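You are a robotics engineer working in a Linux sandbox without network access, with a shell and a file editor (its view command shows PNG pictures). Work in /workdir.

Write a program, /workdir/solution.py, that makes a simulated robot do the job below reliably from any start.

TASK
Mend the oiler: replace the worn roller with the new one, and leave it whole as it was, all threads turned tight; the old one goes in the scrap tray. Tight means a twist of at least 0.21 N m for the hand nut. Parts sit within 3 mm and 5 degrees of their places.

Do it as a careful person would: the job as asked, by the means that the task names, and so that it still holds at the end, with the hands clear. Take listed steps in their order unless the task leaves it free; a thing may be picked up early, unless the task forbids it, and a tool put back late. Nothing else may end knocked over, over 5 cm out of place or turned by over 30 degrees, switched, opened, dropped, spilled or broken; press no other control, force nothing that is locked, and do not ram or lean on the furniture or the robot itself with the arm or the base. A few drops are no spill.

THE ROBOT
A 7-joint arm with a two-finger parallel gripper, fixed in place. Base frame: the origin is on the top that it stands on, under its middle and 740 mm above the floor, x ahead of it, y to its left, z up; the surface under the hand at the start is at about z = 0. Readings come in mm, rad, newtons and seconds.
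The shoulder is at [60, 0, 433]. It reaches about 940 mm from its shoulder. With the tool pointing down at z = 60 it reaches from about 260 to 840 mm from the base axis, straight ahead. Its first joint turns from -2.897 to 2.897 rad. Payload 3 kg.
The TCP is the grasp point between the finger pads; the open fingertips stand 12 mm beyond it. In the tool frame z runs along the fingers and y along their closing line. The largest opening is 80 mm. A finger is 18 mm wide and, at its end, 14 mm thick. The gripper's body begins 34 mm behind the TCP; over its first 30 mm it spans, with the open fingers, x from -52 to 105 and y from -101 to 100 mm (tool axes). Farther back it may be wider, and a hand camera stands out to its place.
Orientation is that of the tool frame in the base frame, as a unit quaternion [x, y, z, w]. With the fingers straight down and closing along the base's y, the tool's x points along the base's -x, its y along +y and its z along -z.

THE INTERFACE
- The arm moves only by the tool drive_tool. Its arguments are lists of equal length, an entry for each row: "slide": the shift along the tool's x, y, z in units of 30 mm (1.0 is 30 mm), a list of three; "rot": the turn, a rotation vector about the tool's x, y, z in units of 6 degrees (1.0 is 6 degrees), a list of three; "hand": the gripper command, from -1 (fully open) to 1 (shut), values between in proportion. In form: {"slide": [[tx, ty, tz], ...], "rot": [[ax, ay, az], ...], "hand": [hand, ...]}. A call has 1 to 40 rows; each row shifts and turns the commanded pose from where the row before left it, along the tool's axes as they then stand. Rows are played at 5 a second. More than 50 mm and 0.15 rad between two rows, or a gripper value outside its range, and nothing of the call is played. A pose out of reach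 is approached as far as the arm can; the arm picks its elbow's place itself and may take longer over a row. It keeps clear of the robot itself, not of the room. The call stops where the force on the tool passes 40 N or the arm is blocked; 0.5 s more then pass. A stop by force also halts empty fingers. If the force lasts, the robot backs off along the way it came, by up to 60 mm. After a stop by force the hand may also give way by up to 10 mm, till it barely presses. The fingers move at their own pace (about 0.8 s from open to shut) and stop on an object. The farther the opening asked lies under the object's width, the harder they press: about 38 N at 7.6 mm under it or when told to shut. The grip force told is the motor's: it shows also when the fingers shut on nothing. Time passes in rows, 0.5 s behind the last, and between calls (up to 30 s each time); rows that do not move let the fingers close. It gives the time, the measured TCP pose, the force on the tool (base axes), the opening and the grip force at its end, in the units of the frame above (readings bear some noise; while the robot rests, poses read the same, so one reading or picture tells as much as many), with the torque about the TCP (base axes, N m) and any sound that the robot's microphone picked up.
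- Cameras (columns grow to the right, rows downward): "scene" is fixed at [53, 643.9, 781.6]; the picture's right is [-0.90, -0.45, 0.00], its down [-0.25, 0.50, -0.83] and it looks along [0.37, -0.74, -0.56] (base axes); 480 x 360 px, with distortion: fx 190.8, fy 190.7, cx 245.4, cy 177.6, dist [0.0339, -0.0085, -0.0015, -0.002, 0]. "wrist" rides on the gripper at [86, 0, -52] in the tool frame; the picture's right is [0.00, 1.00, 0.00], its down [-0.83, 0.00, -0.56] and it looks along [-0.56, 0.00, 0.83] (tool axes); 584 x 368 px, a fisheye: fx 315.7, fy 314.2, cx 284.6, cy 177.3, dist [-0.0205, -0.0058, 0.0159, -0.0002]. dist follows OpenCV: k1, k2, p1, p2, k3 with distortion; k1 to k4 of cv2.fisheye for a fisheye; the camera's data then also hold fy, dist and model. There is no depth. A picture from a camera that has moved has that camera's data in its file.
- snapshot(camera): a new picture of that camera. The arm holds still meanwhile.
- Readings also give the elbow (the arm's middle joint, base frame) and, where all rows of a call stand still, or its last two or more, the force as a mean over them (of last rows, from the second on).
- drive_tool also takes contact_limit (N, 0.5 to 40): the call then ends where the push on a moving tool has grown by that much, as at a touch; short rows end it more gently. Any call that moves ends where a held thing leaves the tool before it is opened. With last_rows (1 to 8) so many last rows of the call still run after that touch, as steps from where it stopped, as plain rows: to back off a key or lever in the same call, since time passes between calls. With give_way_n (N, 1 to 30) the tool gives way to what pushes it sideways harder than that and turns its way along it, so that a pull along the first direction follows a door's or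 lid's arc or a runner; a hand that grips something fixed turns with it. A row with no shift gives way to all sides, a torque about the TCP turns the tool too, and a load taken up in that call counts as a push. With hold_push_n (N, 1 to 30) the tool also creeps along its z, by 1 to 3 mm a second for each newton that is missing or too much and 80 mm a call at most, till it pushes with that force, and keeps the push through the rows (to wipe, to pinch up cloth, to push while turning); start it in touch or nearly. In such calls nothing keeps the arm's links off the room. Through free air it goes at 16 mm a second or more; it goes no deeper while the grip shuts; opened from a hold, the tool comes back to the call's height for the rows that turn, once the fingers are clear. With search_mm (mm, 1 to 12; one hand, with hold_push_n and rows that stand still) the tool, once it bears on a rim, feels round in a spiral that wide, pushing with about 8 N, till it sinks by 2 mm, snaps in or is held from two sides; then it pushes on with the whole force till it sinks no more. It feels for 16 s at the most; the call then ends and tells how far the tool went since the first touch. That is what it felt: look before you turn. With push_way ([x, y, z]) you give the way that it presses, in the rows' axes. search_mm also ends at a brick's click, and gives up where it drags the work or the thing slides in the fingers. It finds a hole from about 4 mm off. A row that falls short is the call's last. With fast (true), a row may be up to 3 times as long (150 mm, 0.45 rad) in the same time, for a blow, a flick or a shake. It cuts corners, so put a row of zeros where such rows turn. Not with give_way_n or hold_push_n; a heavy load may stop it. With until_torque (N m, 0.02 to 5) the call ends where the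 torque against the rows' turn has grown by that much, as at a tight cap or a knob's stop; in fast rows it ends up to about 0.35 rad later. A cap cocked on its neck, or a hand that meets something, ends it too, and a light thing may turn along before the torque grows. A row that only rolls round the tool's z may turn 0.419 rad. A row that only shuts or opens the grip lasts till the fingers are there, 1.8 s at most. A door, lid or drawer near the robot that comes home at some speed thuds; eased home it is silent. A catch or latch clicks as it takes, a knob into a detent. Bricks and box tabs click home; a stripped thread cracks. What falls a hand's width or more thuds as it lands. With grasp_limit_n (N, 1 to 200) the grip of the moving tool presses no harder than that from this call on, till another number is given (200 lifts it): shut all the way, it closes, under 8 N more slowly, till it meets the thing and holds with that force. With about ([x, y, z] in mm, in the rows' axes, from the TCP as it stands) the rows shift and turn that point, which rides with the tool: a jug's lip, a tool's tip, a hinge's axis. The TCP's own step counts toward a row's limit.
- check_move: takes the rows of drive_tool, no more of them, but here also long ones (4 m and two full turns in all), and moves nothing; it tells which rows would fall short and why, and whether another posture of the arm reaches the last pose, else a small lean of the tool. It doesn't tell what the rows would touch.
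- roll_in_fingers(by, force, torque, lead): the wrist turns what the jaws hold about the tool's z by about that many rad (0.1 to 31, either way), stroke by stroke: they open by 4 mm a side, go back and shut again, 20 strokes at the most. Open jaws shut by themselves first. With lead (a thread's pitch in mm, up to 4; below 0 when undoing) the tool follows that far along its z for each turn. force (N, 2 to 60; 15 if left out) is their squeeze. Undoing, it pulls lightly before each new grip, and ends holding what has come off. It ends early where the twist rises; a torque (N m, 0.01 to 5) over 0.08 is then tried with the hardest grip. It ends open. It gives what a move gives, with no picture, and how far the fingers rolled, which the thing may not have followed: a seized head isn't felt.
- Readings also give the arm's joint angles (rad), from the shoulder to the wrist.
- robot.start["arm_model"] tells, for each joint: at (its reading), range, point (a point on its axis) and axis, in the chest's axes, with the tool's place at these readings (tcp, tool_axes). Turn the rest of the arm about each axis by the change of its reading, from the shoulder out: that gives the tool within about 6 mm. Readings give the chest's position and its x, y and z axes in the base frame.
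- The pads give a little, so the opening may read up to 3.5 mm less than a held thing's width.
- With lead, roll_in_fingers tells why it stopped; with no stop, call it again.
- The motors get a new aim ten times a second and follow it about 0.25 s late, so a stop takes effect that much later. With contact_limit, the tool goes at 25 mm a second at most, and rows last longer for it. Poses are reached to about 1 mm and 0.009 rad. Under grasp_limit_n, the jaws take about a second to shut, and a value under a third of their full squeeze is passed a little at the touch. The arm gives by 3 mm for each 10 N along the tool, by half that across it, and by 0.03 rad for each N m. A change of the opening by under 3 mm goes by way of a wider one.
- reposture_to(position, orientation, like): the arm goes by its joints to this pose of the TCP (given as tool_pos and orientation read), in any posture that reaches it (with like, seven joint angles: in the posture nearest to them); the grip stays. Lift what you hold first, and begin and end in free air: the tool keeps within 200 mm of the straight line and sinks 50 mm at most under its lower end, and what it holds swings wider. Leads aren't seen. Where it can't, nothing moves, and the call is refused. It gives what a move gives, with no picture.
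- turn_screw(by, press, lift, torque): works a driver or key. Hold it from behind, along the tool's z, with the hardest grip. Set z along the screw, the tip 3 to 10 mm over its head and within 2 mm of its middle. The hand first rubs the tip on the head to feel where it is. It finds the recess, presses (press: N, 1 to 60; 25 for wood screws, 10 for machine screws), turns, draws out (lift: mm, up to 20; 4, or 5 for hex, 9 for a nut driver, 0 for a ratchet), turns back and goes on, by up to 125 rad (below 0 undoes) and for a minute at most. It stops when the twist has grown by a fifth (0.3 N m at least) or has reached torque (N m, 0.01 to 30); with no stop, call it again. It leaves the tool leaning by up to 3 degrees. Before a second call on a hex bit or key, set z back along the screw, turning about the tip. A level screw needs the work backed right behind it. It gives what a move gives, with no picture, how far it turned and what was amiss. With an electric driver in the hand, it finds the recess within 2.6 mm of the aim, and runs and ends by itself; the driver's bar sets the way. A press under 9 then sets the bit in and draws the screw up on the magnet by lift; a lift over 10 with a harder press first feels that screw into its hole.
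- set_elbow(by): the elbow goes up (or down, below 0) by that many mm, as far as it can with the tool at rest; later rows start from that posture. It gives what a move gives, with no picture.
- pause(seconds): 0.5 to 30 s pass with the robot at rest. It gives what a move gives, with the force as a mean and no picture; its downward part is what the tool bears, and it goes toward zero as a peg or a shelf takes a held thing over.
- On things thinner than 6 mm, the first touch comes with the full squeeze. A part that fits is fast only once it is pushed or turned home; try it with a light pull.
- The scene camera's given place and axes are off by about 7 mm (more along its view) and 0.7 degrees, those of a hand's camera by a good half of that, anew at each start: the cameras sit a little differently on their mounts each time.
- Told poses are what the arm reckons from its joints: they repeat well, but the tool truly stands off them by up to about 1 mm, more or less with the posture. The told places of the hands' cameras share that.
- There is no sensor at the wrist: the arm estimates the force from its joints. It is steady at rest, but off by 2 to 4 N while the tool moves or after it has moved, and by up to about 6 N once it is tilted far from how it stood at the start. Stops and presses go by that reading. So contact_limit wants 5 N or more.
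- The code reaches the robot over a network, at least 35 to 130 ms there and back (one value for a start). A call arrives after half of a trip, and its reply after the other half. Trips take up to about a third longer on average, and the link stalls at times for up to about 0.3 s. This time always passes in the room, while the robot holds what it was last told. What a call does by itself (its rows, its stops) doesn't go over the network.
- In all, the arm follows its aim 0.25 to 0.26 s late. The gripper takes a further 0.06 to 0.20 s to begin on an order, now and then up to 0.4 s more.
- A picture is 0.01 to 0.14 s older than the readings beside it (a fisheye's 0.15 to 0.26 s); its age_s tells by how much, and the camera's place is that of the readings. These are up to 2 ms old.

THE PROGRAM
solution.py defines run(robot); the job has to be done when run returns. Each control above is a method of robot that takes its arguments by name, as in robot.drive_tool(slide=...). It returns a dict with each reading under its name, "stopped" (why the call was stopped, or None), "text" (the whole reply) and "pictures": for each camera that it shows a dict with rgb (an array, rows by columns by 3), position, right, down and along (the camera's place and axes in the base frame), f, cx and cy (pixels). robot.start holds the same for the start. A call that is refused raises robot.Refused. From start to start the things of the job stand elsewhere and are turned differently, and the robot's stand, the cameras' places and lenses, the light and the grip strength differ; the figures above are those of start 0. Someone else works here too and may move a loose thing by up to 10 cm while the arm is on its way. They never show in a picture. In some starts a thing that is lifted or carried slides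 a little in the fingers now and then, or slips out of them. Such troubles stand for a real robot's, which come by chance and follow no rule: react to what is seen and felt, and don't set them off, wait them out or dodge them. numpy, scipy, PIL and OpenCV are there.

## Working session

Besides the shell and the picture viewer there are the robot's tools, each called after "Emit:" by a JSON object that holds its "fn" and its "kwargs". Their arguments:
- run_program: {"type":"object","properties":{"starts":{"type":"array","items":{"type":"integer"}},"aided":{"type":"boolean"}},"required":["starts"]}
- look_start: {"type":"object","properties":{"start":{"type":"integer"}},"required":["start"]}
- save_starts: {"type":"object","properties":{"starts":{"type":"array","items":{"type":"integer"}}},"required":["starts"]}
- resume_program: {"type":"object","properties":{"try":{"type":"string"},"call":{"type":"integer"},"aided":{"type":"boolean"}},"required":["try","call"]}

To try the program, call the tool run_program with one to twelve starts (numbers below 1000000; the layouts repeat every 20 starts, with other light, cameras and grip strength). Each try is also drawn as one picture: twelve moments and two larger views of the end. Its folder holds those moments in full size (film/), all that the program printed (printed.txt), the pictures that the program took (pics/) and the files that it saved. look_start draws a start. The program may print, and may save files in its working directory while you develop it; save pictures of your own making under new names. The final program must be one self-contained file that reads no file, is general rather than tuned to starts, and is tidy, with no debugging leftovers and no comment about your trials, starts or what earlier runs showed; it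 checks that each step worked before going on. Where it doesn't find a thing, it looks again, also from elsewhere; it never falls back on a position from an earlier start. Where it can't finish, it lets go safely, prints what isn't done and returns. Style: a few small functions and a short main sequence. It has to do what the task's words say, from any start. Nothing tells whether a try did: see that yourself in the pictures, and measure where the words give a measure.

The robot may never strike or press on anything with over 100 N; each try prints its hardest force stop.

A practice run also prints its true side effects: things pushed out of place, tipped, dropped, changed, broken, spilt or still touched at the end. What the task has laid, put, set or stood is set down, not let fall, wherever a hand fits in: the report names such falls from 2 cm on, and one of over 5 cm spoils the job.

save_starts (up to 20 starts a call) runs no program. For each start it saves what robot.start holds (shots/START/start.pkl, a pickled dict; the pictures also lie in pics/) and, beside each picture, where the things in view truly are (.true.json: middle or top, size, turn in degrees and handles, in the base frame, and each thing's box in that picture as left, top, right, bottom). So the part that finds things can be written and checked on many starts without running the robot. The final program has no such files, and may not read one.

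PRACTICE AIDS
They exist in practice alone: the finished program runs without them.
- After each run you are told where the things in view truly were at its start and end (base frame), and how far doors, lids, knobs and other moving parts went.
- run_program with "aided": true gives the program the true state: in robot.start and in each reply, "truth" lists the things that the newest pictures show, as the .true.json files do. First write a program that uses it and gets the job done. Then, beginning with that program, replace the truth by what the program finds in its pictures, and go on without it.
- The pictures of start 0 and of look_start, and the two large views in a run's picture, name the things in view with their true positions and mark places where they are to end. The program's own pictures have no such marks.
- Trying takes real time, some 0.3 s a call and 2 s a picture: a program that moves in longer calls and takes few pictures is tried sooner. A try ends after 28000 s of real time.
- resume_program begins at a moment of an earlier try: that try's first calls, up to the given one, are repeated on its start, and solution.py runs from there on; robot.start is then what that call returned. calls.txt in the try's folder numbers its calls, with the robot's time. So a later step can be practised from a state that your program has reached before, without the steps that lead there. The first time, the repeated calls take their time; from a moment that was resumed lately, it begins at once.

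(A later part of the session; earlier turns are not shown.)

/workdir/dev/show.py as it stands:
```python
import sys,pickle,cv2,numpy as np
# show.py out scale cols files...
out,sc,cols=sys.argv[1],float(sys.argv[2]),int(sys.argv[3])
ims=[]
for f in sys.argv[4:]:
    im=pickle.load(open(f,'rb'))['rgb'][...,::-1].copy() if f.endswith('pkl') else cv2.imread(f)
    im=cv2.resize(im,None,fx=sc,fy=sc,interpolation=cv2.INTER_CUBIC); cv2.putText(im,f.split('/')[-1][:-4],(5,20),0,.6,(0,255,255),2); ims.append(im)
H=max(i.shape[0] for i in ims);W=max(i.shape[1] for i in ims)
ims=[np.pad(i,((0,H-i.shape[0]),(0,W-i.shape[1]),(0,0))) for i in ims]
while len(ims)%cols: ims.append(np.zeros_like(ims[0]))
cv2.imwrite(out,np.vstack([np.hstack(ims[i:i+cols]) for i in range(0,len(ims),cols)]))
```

```bash
cd /workdir; D=$(ls -d runs/*|tail -1); cat $D/printed.txt | cut -c1-420; python3 dev/show.py pics/a.png 0.85 4 $D/*p[0-9]*.pkl $D/*w.pkl
```

```text
[-0.141, 0.684, 0.421, 1.784, -0.141, 1.237, 0.342] [320.0, -3.0, 631.2]
 284.8 go       [550.4 144.4 220.1] err [ 0.4 -0.6  0.1] [ 0.    0.11 -0.23] F [0.2, 1.6, 1.2] M [0.07, 0.07, -0.18] gap 79.6 0.1 q [-0.16  0.28  0.43  2.36 -0.23  0.54  0.45]  
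clock: 285.7
tool_pos: [550.7, 144.4, 219.9]
orientation: [0.002, 1.0, 0.0, -0.003]
wrist_force: [0.1, 1.9, 0.5]
torque: [0.02, 0.07, 0.05]
finger_gap: 79.6
finger_force: 0.2
joint angles: [-0.164, 0.284, 0.431, 2.354, -0.225, 0.546, 0.449]
elbow: [224.1, 7.9, 715.1]
out of reach, approached as far as the arm can: row 1
chest position: [-0.0, 0.2, 432.9]
chest axes: [[1.0, 0.0, 0.0], [0.0, 1.0, 0.0], [0.0, 0.0, 1.0]]
CHECK [900. 100.  30.] {'stopped': None, 'text': 'would fall short: row 3 (row 3: the arm is stretched; short by 69.0 mm and 0.0 rad; no clear posture reaches the last pose from here)', 'would fall short': 'row 3 (row 3: the arm is stretched; short by 69.0 mm and 0.0 rad; no clear posture reaches the last pose from here)', 'pictures': {}}
CHECK [200. 100.  30.] {'stopped': None, 'text': "would fall short: row 3 (row 3: the arm would meet the robot's body; short by 51.0 mm and 0.0 rad; no clear posture reaches the last pose from here; it does with the tool turned by [0.0, 0.524, 0.0] rad about the base axes)", 'would fall short': "row 3 (row 3: the arm would meet the robot's body; short by 51.0 mm and 0.0 rad; no clear posture reaches the last pose fro
CHECK [500. 100.  30.] {'stopped': None, 'text': 'every row is in reach', 'every row is in reach': '', 'pictures': {}}
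CHECK [  77. -232.   25.] {'stopped': None, 'text': 'every row is in reach', 'every row is in reach': '', 'pictures': {}}
 287.0 grip     [550.7 144.4 219.8] err [ 0.   0.  -0.1] [-0.  0. -0.] F [0.3, 2.2, 0.6] M [-0.02, 0.01, -0.02] gap 55.4 0.1 q [-0.16  0.28  0.43  2.35 -0.22  0.55  0.45]  
 288.2 go       [550.6 145.5 118.6] err [0.6 0.5 0.6] [-0.11 -0.    0.34] F [0.2, -0.1, -1.3] M [0.23, -0.09, -0.09] gap 55.4 0.0 q [-0.03  0.55  0.26  2.3  -0.42  0.34  0.59]  
 291.1 0,0      [550.3 144.9  69.3] err [ 0.3 -0.1 29.3] [-0.11  0.23  0.34] F [-1.7, 0.7, 1.8] M [-0.01, 0.11, -0.12] gap 55.4 0.1 q [ 0.01  0.68  0.2   2.24 -0.5   0.27  0.65] stopped in row 10: the force on the tool changed by as much  
 292.3 go       [549.  145.7 117.8] err [-1.   0.7 -0.2] [-0.   -0.34 -0.23] F [-0.5, 0.7, 0.4] M [0.0, -0.36, 0.07] gap 55.4 0.0 q [-0.04  0.55  0.27  2.3  -0.44  0.33  0.61]  
 293.3 go       [537.7 146.2 117.8] err [-0.3  1.2 -0.2] [-0.01 -0.36 -0.11] F [1.1, -1.0, 1.9] M [0.5, 0.21, -0.12] gap 55.4 0.1 q [-0.13  0.57  0.38  2.24 -0.32  0.56  0.49]  
 296.8 10,12    [537.6 145.2  55.5] err [-0.4  0.2 15.5] [-0.01 -0.13 -0.11] F [0.8, 0.5, 0.5] M [0.02, -0.01, -0.15] gap 55.4 0.0 q [-0.06  0.73  0.29  2.17 -0.37  0.46  0.52] stopped in row 12: the force on the tool changed by as much  
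 298.1 go       [537.4 145.5 117.6] err [-0.6  0.5 -0.4] [-0.01 -0.24 -0.11] F [1.3, 0.6, -0.1] M [0.09, 0.2, -0.12] gap 55.4 0.0 q [-0.12  0.57  0.36  2.24 -0.3   0.55  0.48]  
 299.1 go       [527.5 145.6 118.7] err [-0.5  0.6  0.7] [ 0.23 -0.08 -0.04] F [0.5, 0.2, 0.9] M [0.06, 0.13, -0.07] gap 55.4 0.0 q [-0.16  0.61  0.41  2.14 -0.22  0.78  0.41]  
 302.9 20,22    [528.  145.   45.1] err [0.  0.  5.1] [ 0.23  0.15 -0.04] F [0.8, 1.6, 1.6] M [-0.05, 0.06, -0.01] gap 55.4 0.0 q [-0.09  0.8   0.33  2.06 -0.27  0.68  0.43] stopped in row 13: the force on the tool changed by as much  
 304.2 go       [528.1 144.9 118.2] err [ 0.1 -0.1  0.2] [-0.27 -0.42 -0.19] F [1.3, 0.3, 0.4] M [0.14, 0.08, -0.11] gap 55.4 0.1 q [-0.13  0.61  0.39  2.14 -0.21  0.78  0.41]  
 305.0 go       [516.7 145.4 117.8] err [-0.3  0.4 -0.2] [-0.25 -0.19 -0.07] F [0.8, -0.8, 0.9] M [0.22, 0.11, -0.32] gap 55.4 0.0 q [-0.14  0.59  0.4   2.18 -0.21  0.76  0.41]  
 308.9 20,33    [518.1 145.4  42.7] err [1.1 0.4 2.7] [-0.25 -0.08 -0.07] F [-0.7, -0.1, 3.5] M [0.11, -0.02, -0.09] gap 55.4 0.1 q [-0.07  0.78  0.32  2.1  -0.26  0.65  0.44] stopped in row 13: the force on the tool changed by as much  
 310.1 go       [517.  144.  118.1] err [ 0.  -1.   0.1] [ 0.23 -0.55 -0.04] F [0.6, 1.3, 0.8] M [0.11, 0.02, -0.14] gap 55.4 0.0 q [-0.13  0.59  0.39  2.19 -0.19  0.75  0.39]  
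 310.9 go       [521.7 144.5 117.6] err [-0.3 -0.5 -0.4] [ 0.11 -0.51 -0.02] F [0.6, -1.0, 2.1] M [0.12, 0.06, -0.12] gap 55.4 0.1 q [-0.13  0.63  0.39  2.1  -0.17  0.88  0.37]  
 315.0 25,28    [521.8 144.2  40.7] err [-0.2 -0.8  0.7] [ 0.11 -0.4  -0.02] F [1.3, 0.6, 2.7] M [0.01, 0.15, 0.02] gap 55.4 0.0 q [-0.08  0.82  0.32  2.02 -0.22  0.77  0.39] stopped in row 13: the force on the tool changed by as much  
 316.2 go       [521.7 145.2 117.9] err [-0.3  0.2 -0.1] [ 0.22 -0.18 -0.05] F [1.5, -0.2, 0.4] M [0.03, 0.3, -0.35] gap 55.4 0.0 q [-0.12  0.63  0.38  2.09 -0.15  0.88  0.36]  
 317.0 go       [515.  145.8 117.4] err [ 0.   0.8 -0.6] [ 0.22  0.07 -0.05] F [0.7, -0.5, 1.0] M [0.16, 0.03, -0.29] gap 55.4 0.0 q [-0.12  0.62  0.38  2.12 -0.15  0.87  0.36]  
 320.7 25,35    [515.1 145.8  40.7] err [0.1 0.8 0.7] [ 0.11  0.07 -0.02] F [-0.7, 0.8, 1.0] M [-0.18, -0.33, 0.01] gap 55.4 0.0 q [-0.07  0.81  0.31  2.04 -0.2   0.76  0.38]  
 321.9 go       [514.8 145.5 119.2] err [-0.2  0.5  1.2] [ 0.22 -0.04 -0.05] F [0.8, -1.0, -0.3] M [0.22, 0.05, -0.07] gap 55.4 0.1 q [-0.11  0.61  0.37  2.12 -0.14  0.87  0.36]  
 322.6 go       [519.5 145.7 118.4] err [-0.5  0.7  0.4] [-0.11  0.02  0.03] F [0.2, -0.8, 0.7] M [0.25, -0.21, -0.19] gap 55.4 0.0 q [-0.1   0.67  0.37  2.03 -0.12  1.    0.34]  
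 326.6 30,30    [520.1 145.4  43.6] err [0.1 0.4 3.6] [-0.14 -0.2  -0.08] F [-0.1, -0.3, 3.0] M [-0.15, 0.03, -0.28] gap 55.4 0.1 q [-0.08  0.85  0.33  1.95 -0.18  0.9   0.37] stopped in row 13: the force on the tool changed by as much  
 327.7 go       [520.3 145.4 118.3] err [0.3 0.4 0.3] [-0.1   0.38  0.5 ] F [0.2, -0.3, 0.9] M [0.08, 0.1, -0.15] gap 55.4 0.2 q [-0.11  0.67  0.38  2.02 -0.13  1.01  0.34]  
 328.5 go       [515.  145.5 118. ] err [0.  0.5 0. ] [-0.1   0.49  0.5 ] F [0.3, -0.1, 1.9] M [0.19, -0.15, -0.27] gap 55.4 0.0 q [-0.11  0.67  0.38  2.04 -0.13  1.    0.34]  
 332.4 30,35    [514.9 145.3  44.1] err [-0.1  0.3  4.1] [-0.1   0.27  0.5 ] F [-0.6, 0.4, 3.9] M [0.08, -0.11, -0.13] gap 55.4 0.0 q [-0.07  0.84  0.32  1.96 -0.17  0.9   0.35] stopped in row 13: the force on the tool changed by as much  
 333.6 go       [514.6 145.2 118.3] err [-0.4  0.2  0.3] [-0.03  0.16 -0.11] F [1.0, -0.1, 1.4] M [0.13, 0.04, -0.09] gap 55.4 0.1 q [-0.1   0.66  0.37  2.04 -0.12  1.    0.34]  
 334.6 go       [515.1 144.8  52.9] err [ 0.1 -0.2 -0.1] [ 0.33  0.27 -0.09] F [0.2, 0.7, 1.1] M [-0.05, -0.01, 0.0] gap 55.4 0.1 q [-0.07  0.82  0.32  1.98 -0.15  0.9   0.34]  
 335.9 go       [515.  144.9  44.2] err [ 0.  -0.1  1.2] [ 0.33  0.02 -0.09] F [0.0, 0.3, 3.1] M [0.04, -0.05, -0.05] gap 55.4 0.0 q [-0.06  0.84  0.31  1.97 -0.16  0.88  0.34] stopped in row 1: the force on the tool changed by as much a 
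 337.7 grip     [515.  144.9  44.1] err [ 0.   0.  -0.1] [ 0.   -0.11 -0.  ] F [0.1, 1.3, 2.5] M [-0.21, -0.19, -0.07] gap 39.7 39.0 q [-0.06  0.84  0.31  1.97 -0.16  0.88  0.34]  
 342.3 go       [514.5 144.9 143. ] err [-0.5 -0.1  0. ] [-0.06  0.02 -0.22] F [1.1, 0.0, -3.5] M [0.1, 0.28, -0.24] gap 39.7 38.8 q [-0.1   0.6   0.37  2.06 -0.09  1.03  0.33]  
 353.0 pause    [514.5 144.9 142.9] err [-0.5 -0.1 -0.1] [-0.06  0.02 -0.22] F [0.8, -0.8, -2.5] M [0.27, 0.32, -0.28] gap 39.7 38.9 q [-0.1   0.6   0.37  2.06 -0.09  1.03  0.33]  
[{'name': 'worn roller', 'centre': [550.0, 145.0, 136.0], 'size': [140.0, 40.0, 42.0], 'yaw': 0.0, 'tilt': 0, 'foot_top_z': [114.0, 157.0]}]
 354.2 go       [514.5 145.3 192.8] err [-0.5  0.3 -0.2] [ 0.05  0.13 -0.25] F [0.5, 0.1, -1.8] M [-0.03, 0.01, -0.11] gap 39.7 38.5 q [-0.12  0.48  0.39  2.08 -0.04  1.12  0.31]  
 355.2 go       [514.   85.6 192.5] err [-1.   0.6 -0.5] [ 0.05  0.13 -0.25] F [1.0, 1.3, -1.9] M [-0.19, -0.03, -0.03] gap 39.7 38.6 q [-0.19  0.45  0.35  2.13 -0.07  1.11  0.22]  
 356.2 go       [515.2 145.2 193.4] err [0.2 0.2 0.4] [-0.03  0.02 -0.11] F [0.4, 0.7, -1.8] M [-0.1, -0.01, -0.33] gap 39.7 38.7 q [-0.11  0.48  0.38  2.08 -0.04  1.12  0.31]  
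 357.3 go       [514.6 145.3 115. ] err [-0.4  0.3  0. ] [-0.06  0.13 -0.22] F [0.0, 0.1, 0.0] M [-0.09, -0.15, -0.2] gap 39.7 38.7 q [-0.1   0.66  0.36  2.04 -0.11  0.99  0.34]  
[{'name': 'worn roller', 'centre': [550.0, 145.0, 108.0], 'size': [140.0, 40.0, 42.0], 'yaw': 0.0, 'tilt': 0, 'foot_top_z': [86.0, 129.0]}]
 361.3 go       [514.6 145.   44. ] err [-0.4  0.   4. ] [-0.06 -0.09 -0.22] F [-1.1, -0.2, -1.1] M [-0.09, -0.08, -0.26] gap 39.7 38.4 q [-0.05  0.83  0.3   1.97 -0.15  0.88  0.35] stopped in row 15: the force on the tool changed by as much  
[{'name': 'worn roller', 'centre': [550.0, 145.0, 37.0], 'size': [140.0, 40.0, 42.0], 'yaw': 0.0, 'tilt': 0, 'foot_top_z': [16.0, 58.0]}]
 362.5 go       [515.1 145.2 114.7] err [ 0.1  0.2 -0.3] [-0.06  0.13 -0.22] F [-0.3, 0.9, -2.2] M [0.04, 0.09, -0.18] gap 39.7 38.9 q [-0.08  0.66  0.35  2.04 -0.1   0.99  0.33]  
 363.3 go       [514.9 145.3 113.5] err [-0.6  0.3  0.5] [-0.03 -0.09 -0.11] F [-2.0, 0.6, -1.3] M [-0.11, -0.08, -0.13] gap 39.7 39.3 q [-0.08  0.66  0.35  2.04 -0.1   0.98  0.33]  
 364.9 du0.5    [515.  144.8 102.4] err [-0.5 -0.2  4.4] [-0.06  0.13 -0.22] F [-4.2, -1.1, -0.8] M [0.17, 0.02, -0.18] gap 39.7 38.5 q [-0.08  0.69  0.34  2.03 -0.11  0.97  0.33] stopped in row 5: the force on the tool changed by as much a 
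 365.7 go       [515.2 144.9 112.2] err [-0.3 -0.1 -0.8] [-0.22  0.27  0.06] F [-2.2, 0.4, -4.9] M [-0.11, 0.33, -0.36] gap 39.7 38.8 q [-0.08  0.67  0.34  2.04 -0.11  0.99  0.33]  
 366.5 go       [515.2 144.9 112.3] err [-0.8 -0.1 -0.7] [-0.22  0.27  0.06] F [-2.1, 0.8, -4.2] M [-0.2, 0.4, -0.22] gap 39.7 39.1 q [-0.08  0.67  0.34  2.04 -0.11  0.99  0.33]  
 367.6 du1      [515.2 145.3 112.5] err [-0.8  0.3 14.5] [-0.28  0.02 -0.16] F [-4.1, -1.2, -0.6] M [-0.05, -0.1, -0.27] gap 39.7 38.9 q [-0.08  0.67  0.34  2.04 -0.1   0.98  0.34] stopped in row 2: the force on the tool changed by as much a 
 368.3 go       [515.2 144.8 112.5] err [-0.8 -0.2 -0.5] [0.14 0.02 0.08] F [-7.9, -1.2, -0.2] M [0.29, 0.09, -0.15] gap 39.7 39.6 q [-0.08  0.67  0.34  2.04 -0.1   0.98  0.32]  
 369.1 go       [515.2 145.  112.4] err [-1.3  0.  -0.6] [0.14 0.02 0.08] F [-8.7, -2.5, 0.2] M [0.01, -0.16, -0.54] gap 39.7 38.5 q [-0.08  0.67  0.34  2.04 -0.1   0.98  0.33]  
 370.6 du1.5    [514.9 145.2 105.8] err [-1.6  0.2  7.8] [-0.   -0.34  0.  ] F [-4.1, -0.6, -1.0] M [0.05, 0.0, -0.12] gap 39.7 38.6 q [-0.08  0.68  0.34  2.04 -0.11  0.96  0.33] stopped in row 4: the force on the tool changed by as much a 
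 371.4 go       [515.2 145.  112.1] err [-1.3  0.  -0.9] [-0.    0.38  0.  ] F [-4.9, 0.2, -4.0] M [-0.03, 0.09, -0.28] gap 39.7 38.6 q [-0.08  0.67  0.34  2.04 -0.1   0.99  0.33]  
 372.1 go       [515. 145. 113.] err [0.5 0.  0. ] [-0.   -0.09  0.  ] F [0.7, 0.1, -4.1] M [-0.03, 0.14, -0.37] gap 39.7 39.1 q [-0.08  0.66  0.34  2.04 -0.1   0.98  0.33]  
 373.7 du-0.5   [513.9 144.9  97.8] err [-0.6 -0.1 -0.2] [-0.    0.02  0.  ] F [-0.2, -0.7, -1.7] M [-0.05, -0.1, -0.22] gap 39.7 38.8 q [-0.07  0.7   0.33  2.03 -0.11  0.96  0.33]  
 374.5 go       [514.8 144.7 112.6] err [ 0.3 -0.3 -0.4] [-0.    0.02  0.  ] F [0.1, -0.5, -1.9] M [0.09, 0.06, -0.22] gap 39.7 39.1 q [-0.08  0.66  0.34  2.04 -0.1   0.98  0.33]  
 375.3 go       [514.4 144.7 112.3] err [ 0.4 -0.3 -0.7] [-0.    0.02  0.  ] F [0.1, 0.4, -1.8] M [-0.04, 0.07, -0.03] gap 39.7 38.8 q [-0.08  0.66  0.34  2.04 -0.1   0.98  0.33]  
 376.9 du-1     [513.8 145.3  97.8] err [-0.2  0.3 -0.2] [ 0.11 -0.09 -0.03] F [1.9, -0.8, -2.0] M [-0.01, 0.07, -0.3] gap 39.7 38.5 q [-0.07  0.7   0.33  2.03 -0.11  0.95  0.33]  
 377.7 go       [513.8 145.2 112.7] err [-0.2  0.2 -0.3] [ 0.11 -0.09 -0.03] F [1.1, 0.9, -1.8] M [0.02, 0.31, -0.25] gap 39.7 39.4 q [-0.08  0.66  0.34  2.05 -0.1   0.98  0.32]  
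 378.4 go       [513.8 145.1 112.5] err [ 0.3  0.1 -0.5] [ 0.11 -0.09 -0.03] F [1.7, 1.3, -1.5] M [-0.06, 0.32, -0.1] gap 39.7 38.8 q [-0.08  0.66  0.34  2.05 -0.1   0.98  0.32]  
 380.0 du-1.5   [513.9 144.8  98.2] err [ 0.4 -0.2  0.2] [-0.   -0.09  0.  ] F [3.8, 0.7, -1.0] M [-0.07, 0.06, -0.11] gap 39.7 38.3 q [-0.07  0.7   0.33  2.04 -0.11  0.96  0.33]  
 380.8 go       [513.8 144.7 112.6] err [ 0.3 -0.3 -0.4] [-0.   -0.09  0.  ] F [2.9, 0.0, -3.2] M [-0.1, 0.13, -0.25] gap 39.7 38.7 q [-0.07  0.66  0.34  2.05 -0.1   0.98  0.32]  
```

View /workdir/pics/a.png

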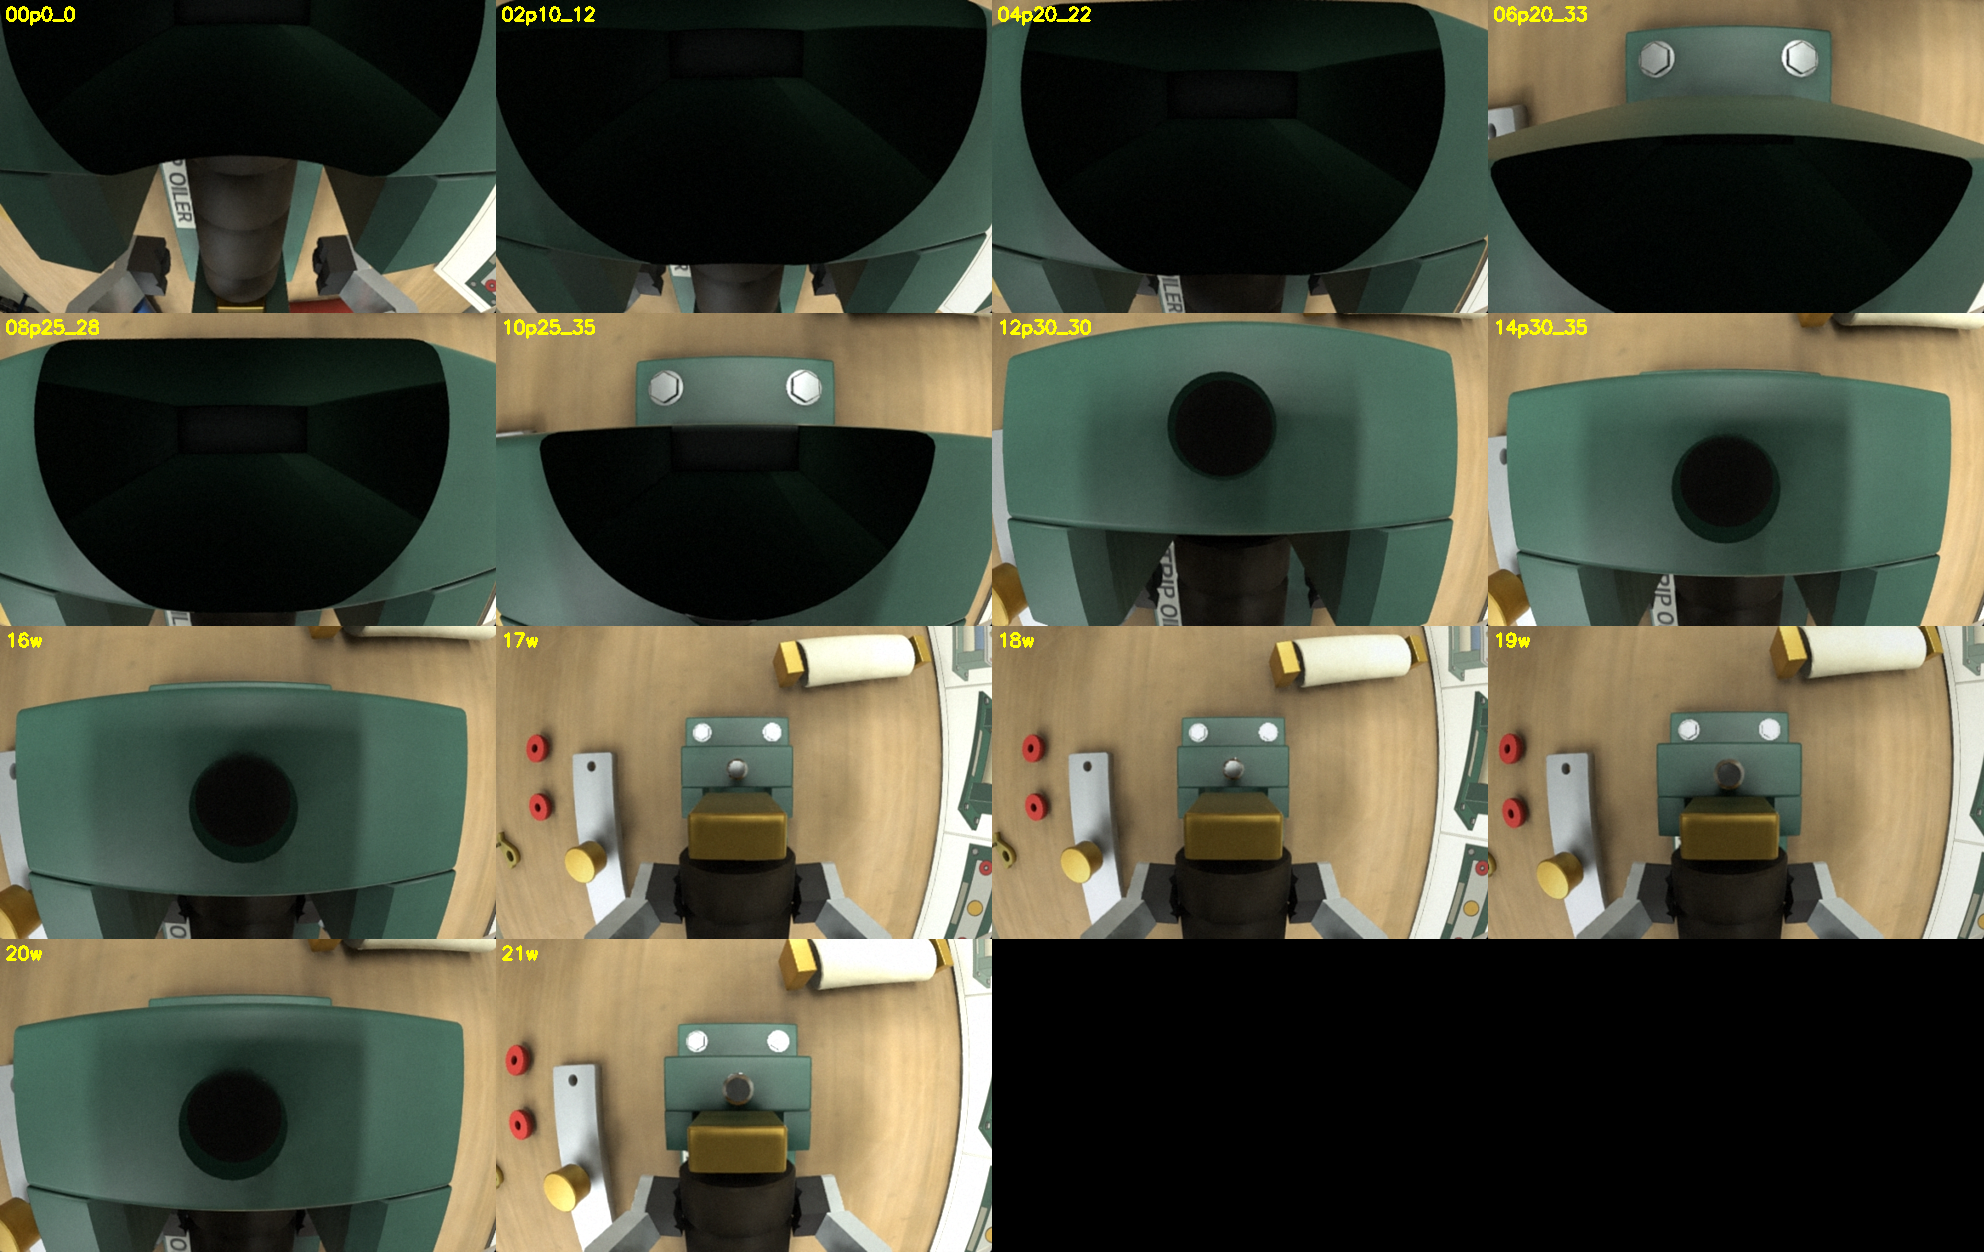

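```bash
cd /workdir && ls -la . dev runs && cat dev/lib2.py && cat dev/cam.py
```

```text
.:
total 44
drwxr-xr-x  7 agent agent 4096 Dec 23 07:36 .
drwxr-xr-x 22 root  root  4096 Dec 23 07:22 ..
drwxr-xr-x  2 agent agent 4096 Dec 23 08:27 dev
-rw-r--r--  1 agent agent  525 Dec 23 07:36 m2.py
drwxr-xr-x  2 agent agent 4096 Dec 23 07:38 pics
drwxr-xr-x  8 agent agent 4096 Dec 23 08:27 runs
drwxr-xr-x 22 agent agent 4096 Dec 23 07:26 shots
-rw-r--r--  1 agent agent 5112 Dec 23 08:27 solution.py
drwxr-xr-x  3 agent agent 4096 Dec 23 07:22 start0
-rw-r--r--  1 agent agent  900 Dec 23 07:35 tab.py

dev:
total 76
drwxr-xr-x 2 agent agent 4096 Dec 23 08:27 .
drwxr-xr-x 7 agent agent 4096 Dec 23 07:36 ..
-rw-r--r-- 1 agent agent 2544 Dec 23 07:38 cam.py
-rw-r--r-- 1 agent agent  746 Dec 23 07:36 e1.py
-rw-r--r-- 1 agent agent  866 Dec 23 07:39 e2.py
-rw-r--r-- 1 agent agent 2435 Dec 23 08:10 e3.py
-rw-r--r-- 1 agent agent 2044 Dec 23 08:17 e4.py
-rw-r--r-- 1 agent agent 1477 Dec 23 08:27 e5.py
-rw-r--r-- 1 agent agent 4517 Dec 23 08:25 fit0.py
-rw-r--r-- 1 agent agent  440 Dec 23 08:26 fix7.pkl
-rw-r--r-- 1 agent agent 2109 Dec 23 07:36 lib0.py
-rw-r--r-- 1 agent agent 3582 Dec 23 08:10 lib1.py
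-rw-r--r-- 1 agent agent 3635 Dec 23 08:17 lib2.py
-rw-r--r-- 1 agent agent  680 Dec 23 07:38 show.py
-rw-r--r-- 1 agent agent  505 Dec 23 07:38 t1.py
-rw-r--r-- 1 agent agent  805 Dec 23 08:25 t2.py
-rw-r--r-- 1 agent agent 4713 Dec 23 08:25 t3.py

runs:
total 32
drwxr-xr-x 8 agent agent 4096 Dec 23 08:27 .
drwxr-xr-x 7 agent agent 4096 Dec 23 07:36 ..
drwxr-xr-x 3 agent agent 4096 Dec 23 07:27 002_start1
drwxr-xr-x 4 agent agent 4096 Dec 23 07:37 003_start7
drwxr-xr-x 4 agent agent 4096 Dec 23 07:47 004_start7
drwxr-xr-x 4 agent agent 4096 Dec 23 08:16 005_start7
drwxr-xr-x 4 agent agent 4096 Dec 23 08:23 006_start7
drwxr-xr-x 4 agent agent 4096 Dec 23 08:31 007_start7
import numpy as np, cv2, pickle
from scipy.spatial.transform import Rotation as Rot
np.set_printoptions(suppress=True,precision=2,linewidth=200)
def pose(xyz=(0,0,0),yaw=0,pitch=0,roll=0):
    T=np.eye(4); T[:3,:3]=Rot.from_euler('ZYX',[yaw,pitch,roll],degrees=True).as_matrix(); T[:3,3]=xyz; return T
DOWN=pose(pitch=180)
def up(T,h): return pose((0,0,h))@T
def rv(R): return Rot.from_matrix(R[:3,:3]).as_rotvec()
class Arm:
    def __init__(s,robot):
        s.r=robot; s.hand=-1; s.take(robot.start); s.aim=s.T.copy(); s.m=robot.start.get('arm_model'); s.n=0
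    def take(s,r):
        s.last=r
        s.T=np.eye(4); s.T[:3,3]=r['tool_pos']; s.T[:3,:3]=Rot.from_quat(r['orientation']).as_matrix()
        return r
    def log(s,tag,T=None):
        r=s.last; T=s.aim if T is None else T
        print(f"{r['clock']:6.1f} {tag:8s}",s.T[:3,3],'err',s.T[:3,3]-T[:3,3],np.degrees(rv(s.T@np.linalg.inv(T))),'F',r['wrist_force'],'M',r['torque'],'gap',r['finger_gap'],r['finger_force'],'q',np.round(r['joint angles'],2),(r['stopped'] or '')[:60],r.get('sound',''))
    def path(s,A,B,twist,step,turn=.14):
        def split(T):
            psi=np.arctan2(-T[0,1],T[1,1]); x,y=T[0,3]-60,T[1,3]
            return np.array([np.hypot(x,y),np.arctan2(y,x),T[2,3],psi]),Rot.from_matrix(pose(yaw=-np.degrees(psi))[:3,:3]@T[:3,:3])
        (a,la),(b,lb)=split(A),split(B)
        a[3]=a[1]-(twist+(a[1]-a[3]-twist+np.pi)%(2*np.pi)-np.pi)
        b[3]=b[1]-((b[1]-b[3]+4.2)%(2*np.pi)-4.2)
        w=(la.inv()*lb).as_rotvec(); d=b-a
        n=int(max(1,np.ceil(np.linalg.norm([d[0],d[1]*max(a[0],b[0]),d[2]])/step),np.ceil((abs(d[3])+np.linalg.norm(w))/turn)))
        out=[]
        for t in np.linspace(0,1,n+1):
            r,az,z,psi=a+d*t; T=pose((60+r*np.cos(az),r*np.sin(az),z),yaw=np.degrees(psi)); T[:3,:3]=T[:3,:3]@(la*Rot.from_rotvec(w*t)).as_matrix(); out.append(T)
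        return out
    def rows(s,P):
        D=[np.linalg.inv(a)@b for a,b in zip(P,P[1:])]
        return dict(slide=[(d[:3,3]/30).tolist() for d in D],rot=[(rv(d)/np.radians(6)).tolist() for d in D],hand=[s.hand]*len(D))
    def check(s,T):
        r=s.r.check_move(**s.rows(s.path(s.aim,T,s.last['joint angles'][6],200,.5))); print('CHECK',T[:3,3],{k:v for k,v in r.items() if k!='truth'})
    def go(s,T,step=45,gap=None,tag='go',still=0,**kw):
        if gap is not None: s.hand=1-gap/40
        P=s.path(s.aim,T,s.last['joint angles'][6],step)+[T]*still
        for i in range(0,len(P)-1,40):
            r=s.take(s.r.drive_tool(**s.rows(P[i:i+41]),**kw))
            bad=r['stopped'] or 'out of reach' in r['text']
            if bad: break
        s.aim=s.T.copy() if bad or 'hold_push_n' in kw or 'give_way_n' in kw else T.copy()
        s.log(tag,T)
        if bad and 'contact_limit' not in kw: print(r['text']); raise RuntimeError('stopped')
        return r
    travel=go
    def grip(s,gap,**kw):
        s.hand=1-gap/40
        r=s.take(s.r.drive_tool(slide=[[0,0,0]],rot=[[0,0,0]],hand=[s.hand],**kw)); s.log('grip'); return r
    def roll(s,ang,**kw):
        n=int(np.ceil(abs(ang)/.41))
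        r=s.take(s.r.drive_tool(slide=[[0,0,0]]*n,rot=[[0,0,ang/n/np.radians(6)]]*n,hand=[s.hand]*n,**kw))
        s.aim=s.T.copy() if r['stopped'] else s.aim@pose(yaw=np.degrees(ang)); s.log('roll'); return r
    def snap(s,name=None,cam='wrist'):
        r=s.r.snapshot(camera=cam); pic=dict(r['pictures'][cam]); pic['T']=s.T.copy(); pic['truth']=r.get('truth'); pic['gap']=s.last['finger_gap']
        pickle.dump(pic,open(f'{s.n:02d}{name or ""}.pkl','wb')); s.n+=1
        return pic
def thing(r,name):
    return [t for t in r['truth'] if t['name']==name]
import numpy as np,cv2,pickle
def axes(pic): return np.array([pic['right'],pic['down'],pic['along']],float)
def project(pic,P):
    q=(np.asarray(P,float).reshape(-1,3)-pic['position'])@axes(pic).T
    k=pic['dist']
    if pic['model']=='fisheye':
        r=np.hypot(q[:,0],q[:,1])+1e-12; t=np.arctan2(r,q[:,2]); t2=t*t
        s=t*(1+t2*(k[0]+t2*(k[1]+t2*(k[2]+t2*k[3]))))/r
        x,y=q[:,0]*s,q[:,1]*s
    else:
        a,b=q[:,0]/q[:,2],q[:,1]/q[:,2]; r2=a*a+b*b; s=1+r2*(k[0]+r2*(k[1]+r2*k[4]))
        x=a*s+2*k[2]*a*b+k[3]*(r2+2*a*a); y=b*s+k[2]*(r2+2*b*b)+2*k[3]*a*b
    return np.c_[pic['f']*x+pic['cx'],pic['fy']*y+pic['cy']]
def rays(pic,uv):
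    uv=np.asarray(uv,float).reshape(-1,1,2); K=np.array([[pic['f'],0,pic['cx']],[0,pic['fy'],pic['cy']],[0,0,1]])
    n=(cv2.fisheye.undistortPoints if pic['model']=='fisheye' else cv2.undistortPoints)(uv,K,np.array(pic['dist'],float))[:,0]
    d=np.c_[n,np.ones(len(n))]@axes(pic); return d/np.linalg.norm(d,axis=1,keepdims=True)
def hit(pic,uv,o,n):
    d=rays(pic,uv); t=((np.array(o)-pic['position'])@n)/(d@n); return pic['position']+d*t[:,None]
def ortho(pic,o,ex,ey,xr,yr,sc=4,grid=10):
    xs=np.arange(xr[0],xr[1],1/sc); ys=np.arange(yr[0],yr[1],1/sc)
    X,Y=np.meshgrid(xs,ys); P=np.array(o)+X[...,None]*np.array(ex)+Y[...,None]*np.array(ey)
    uv=project(pic,P).reshape(*X.shape,2).astype(np.float32)
    im=cv2.remap(pic['rgb'][...,::-1].copy(),uv[...,0],uv[...,1],cv2.INTER_CUBIC)
    if grid:
        ov=im.copy()
        for x in range(int(np.ceil(xr[0]/grid))*grid,int(xr[1]),grid):
            c=int(round((x-xr[0])*sc)); cv2.line(ov,(c,0),(c,im.shape[0]),(0,255,255) if x%50==0 else (255,255,0),1)
            if x%(2*grid)==0: cv2.putText(im,str(x),(c-10,12),0,.4,(0,255,255),1);cv2.putText(ov,str(x),(c-10,12),0,.4,(0,255,255),1)
        for y in range(int(np.ceil(yr[0]/grid))*grid,int(yr[1]),grid):
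            c=int(round((y-yr[0])*sc)); cv2.line(ov,(0,c),(im.shape[1],c),(0,255,255) if y%50==0 else (255,255,0),1)
            if y%(2*grid)==0: cv2.putText(im,str(y),(0,c+4),0,.4,(0,255,255),1);cv2.putText(ov,str(y),(0,c+4),0,.4,(0,255,255),1)
        im=cv2.addWeighted(im,.72,ov,.28,0)
    return im
def L(f): return pickle.load(open(f,'rb'))
def gam(im,g=.6): return (255*(im/255.)**g).astype(np.uint8)
def stack(ims,h=False):
    if h:
        H=max(i.shape[0] for i in ims); return np.hstack([np.pad(i,((0,H-i.shape[0]),(0,0),(0,0))) for i in ims])
    W=max(i.shape[1] for i in ims); return np.vstack([np.pad(i,((0,0),(0,W-i.shape[1]),(0,0))) for i in ims])
```

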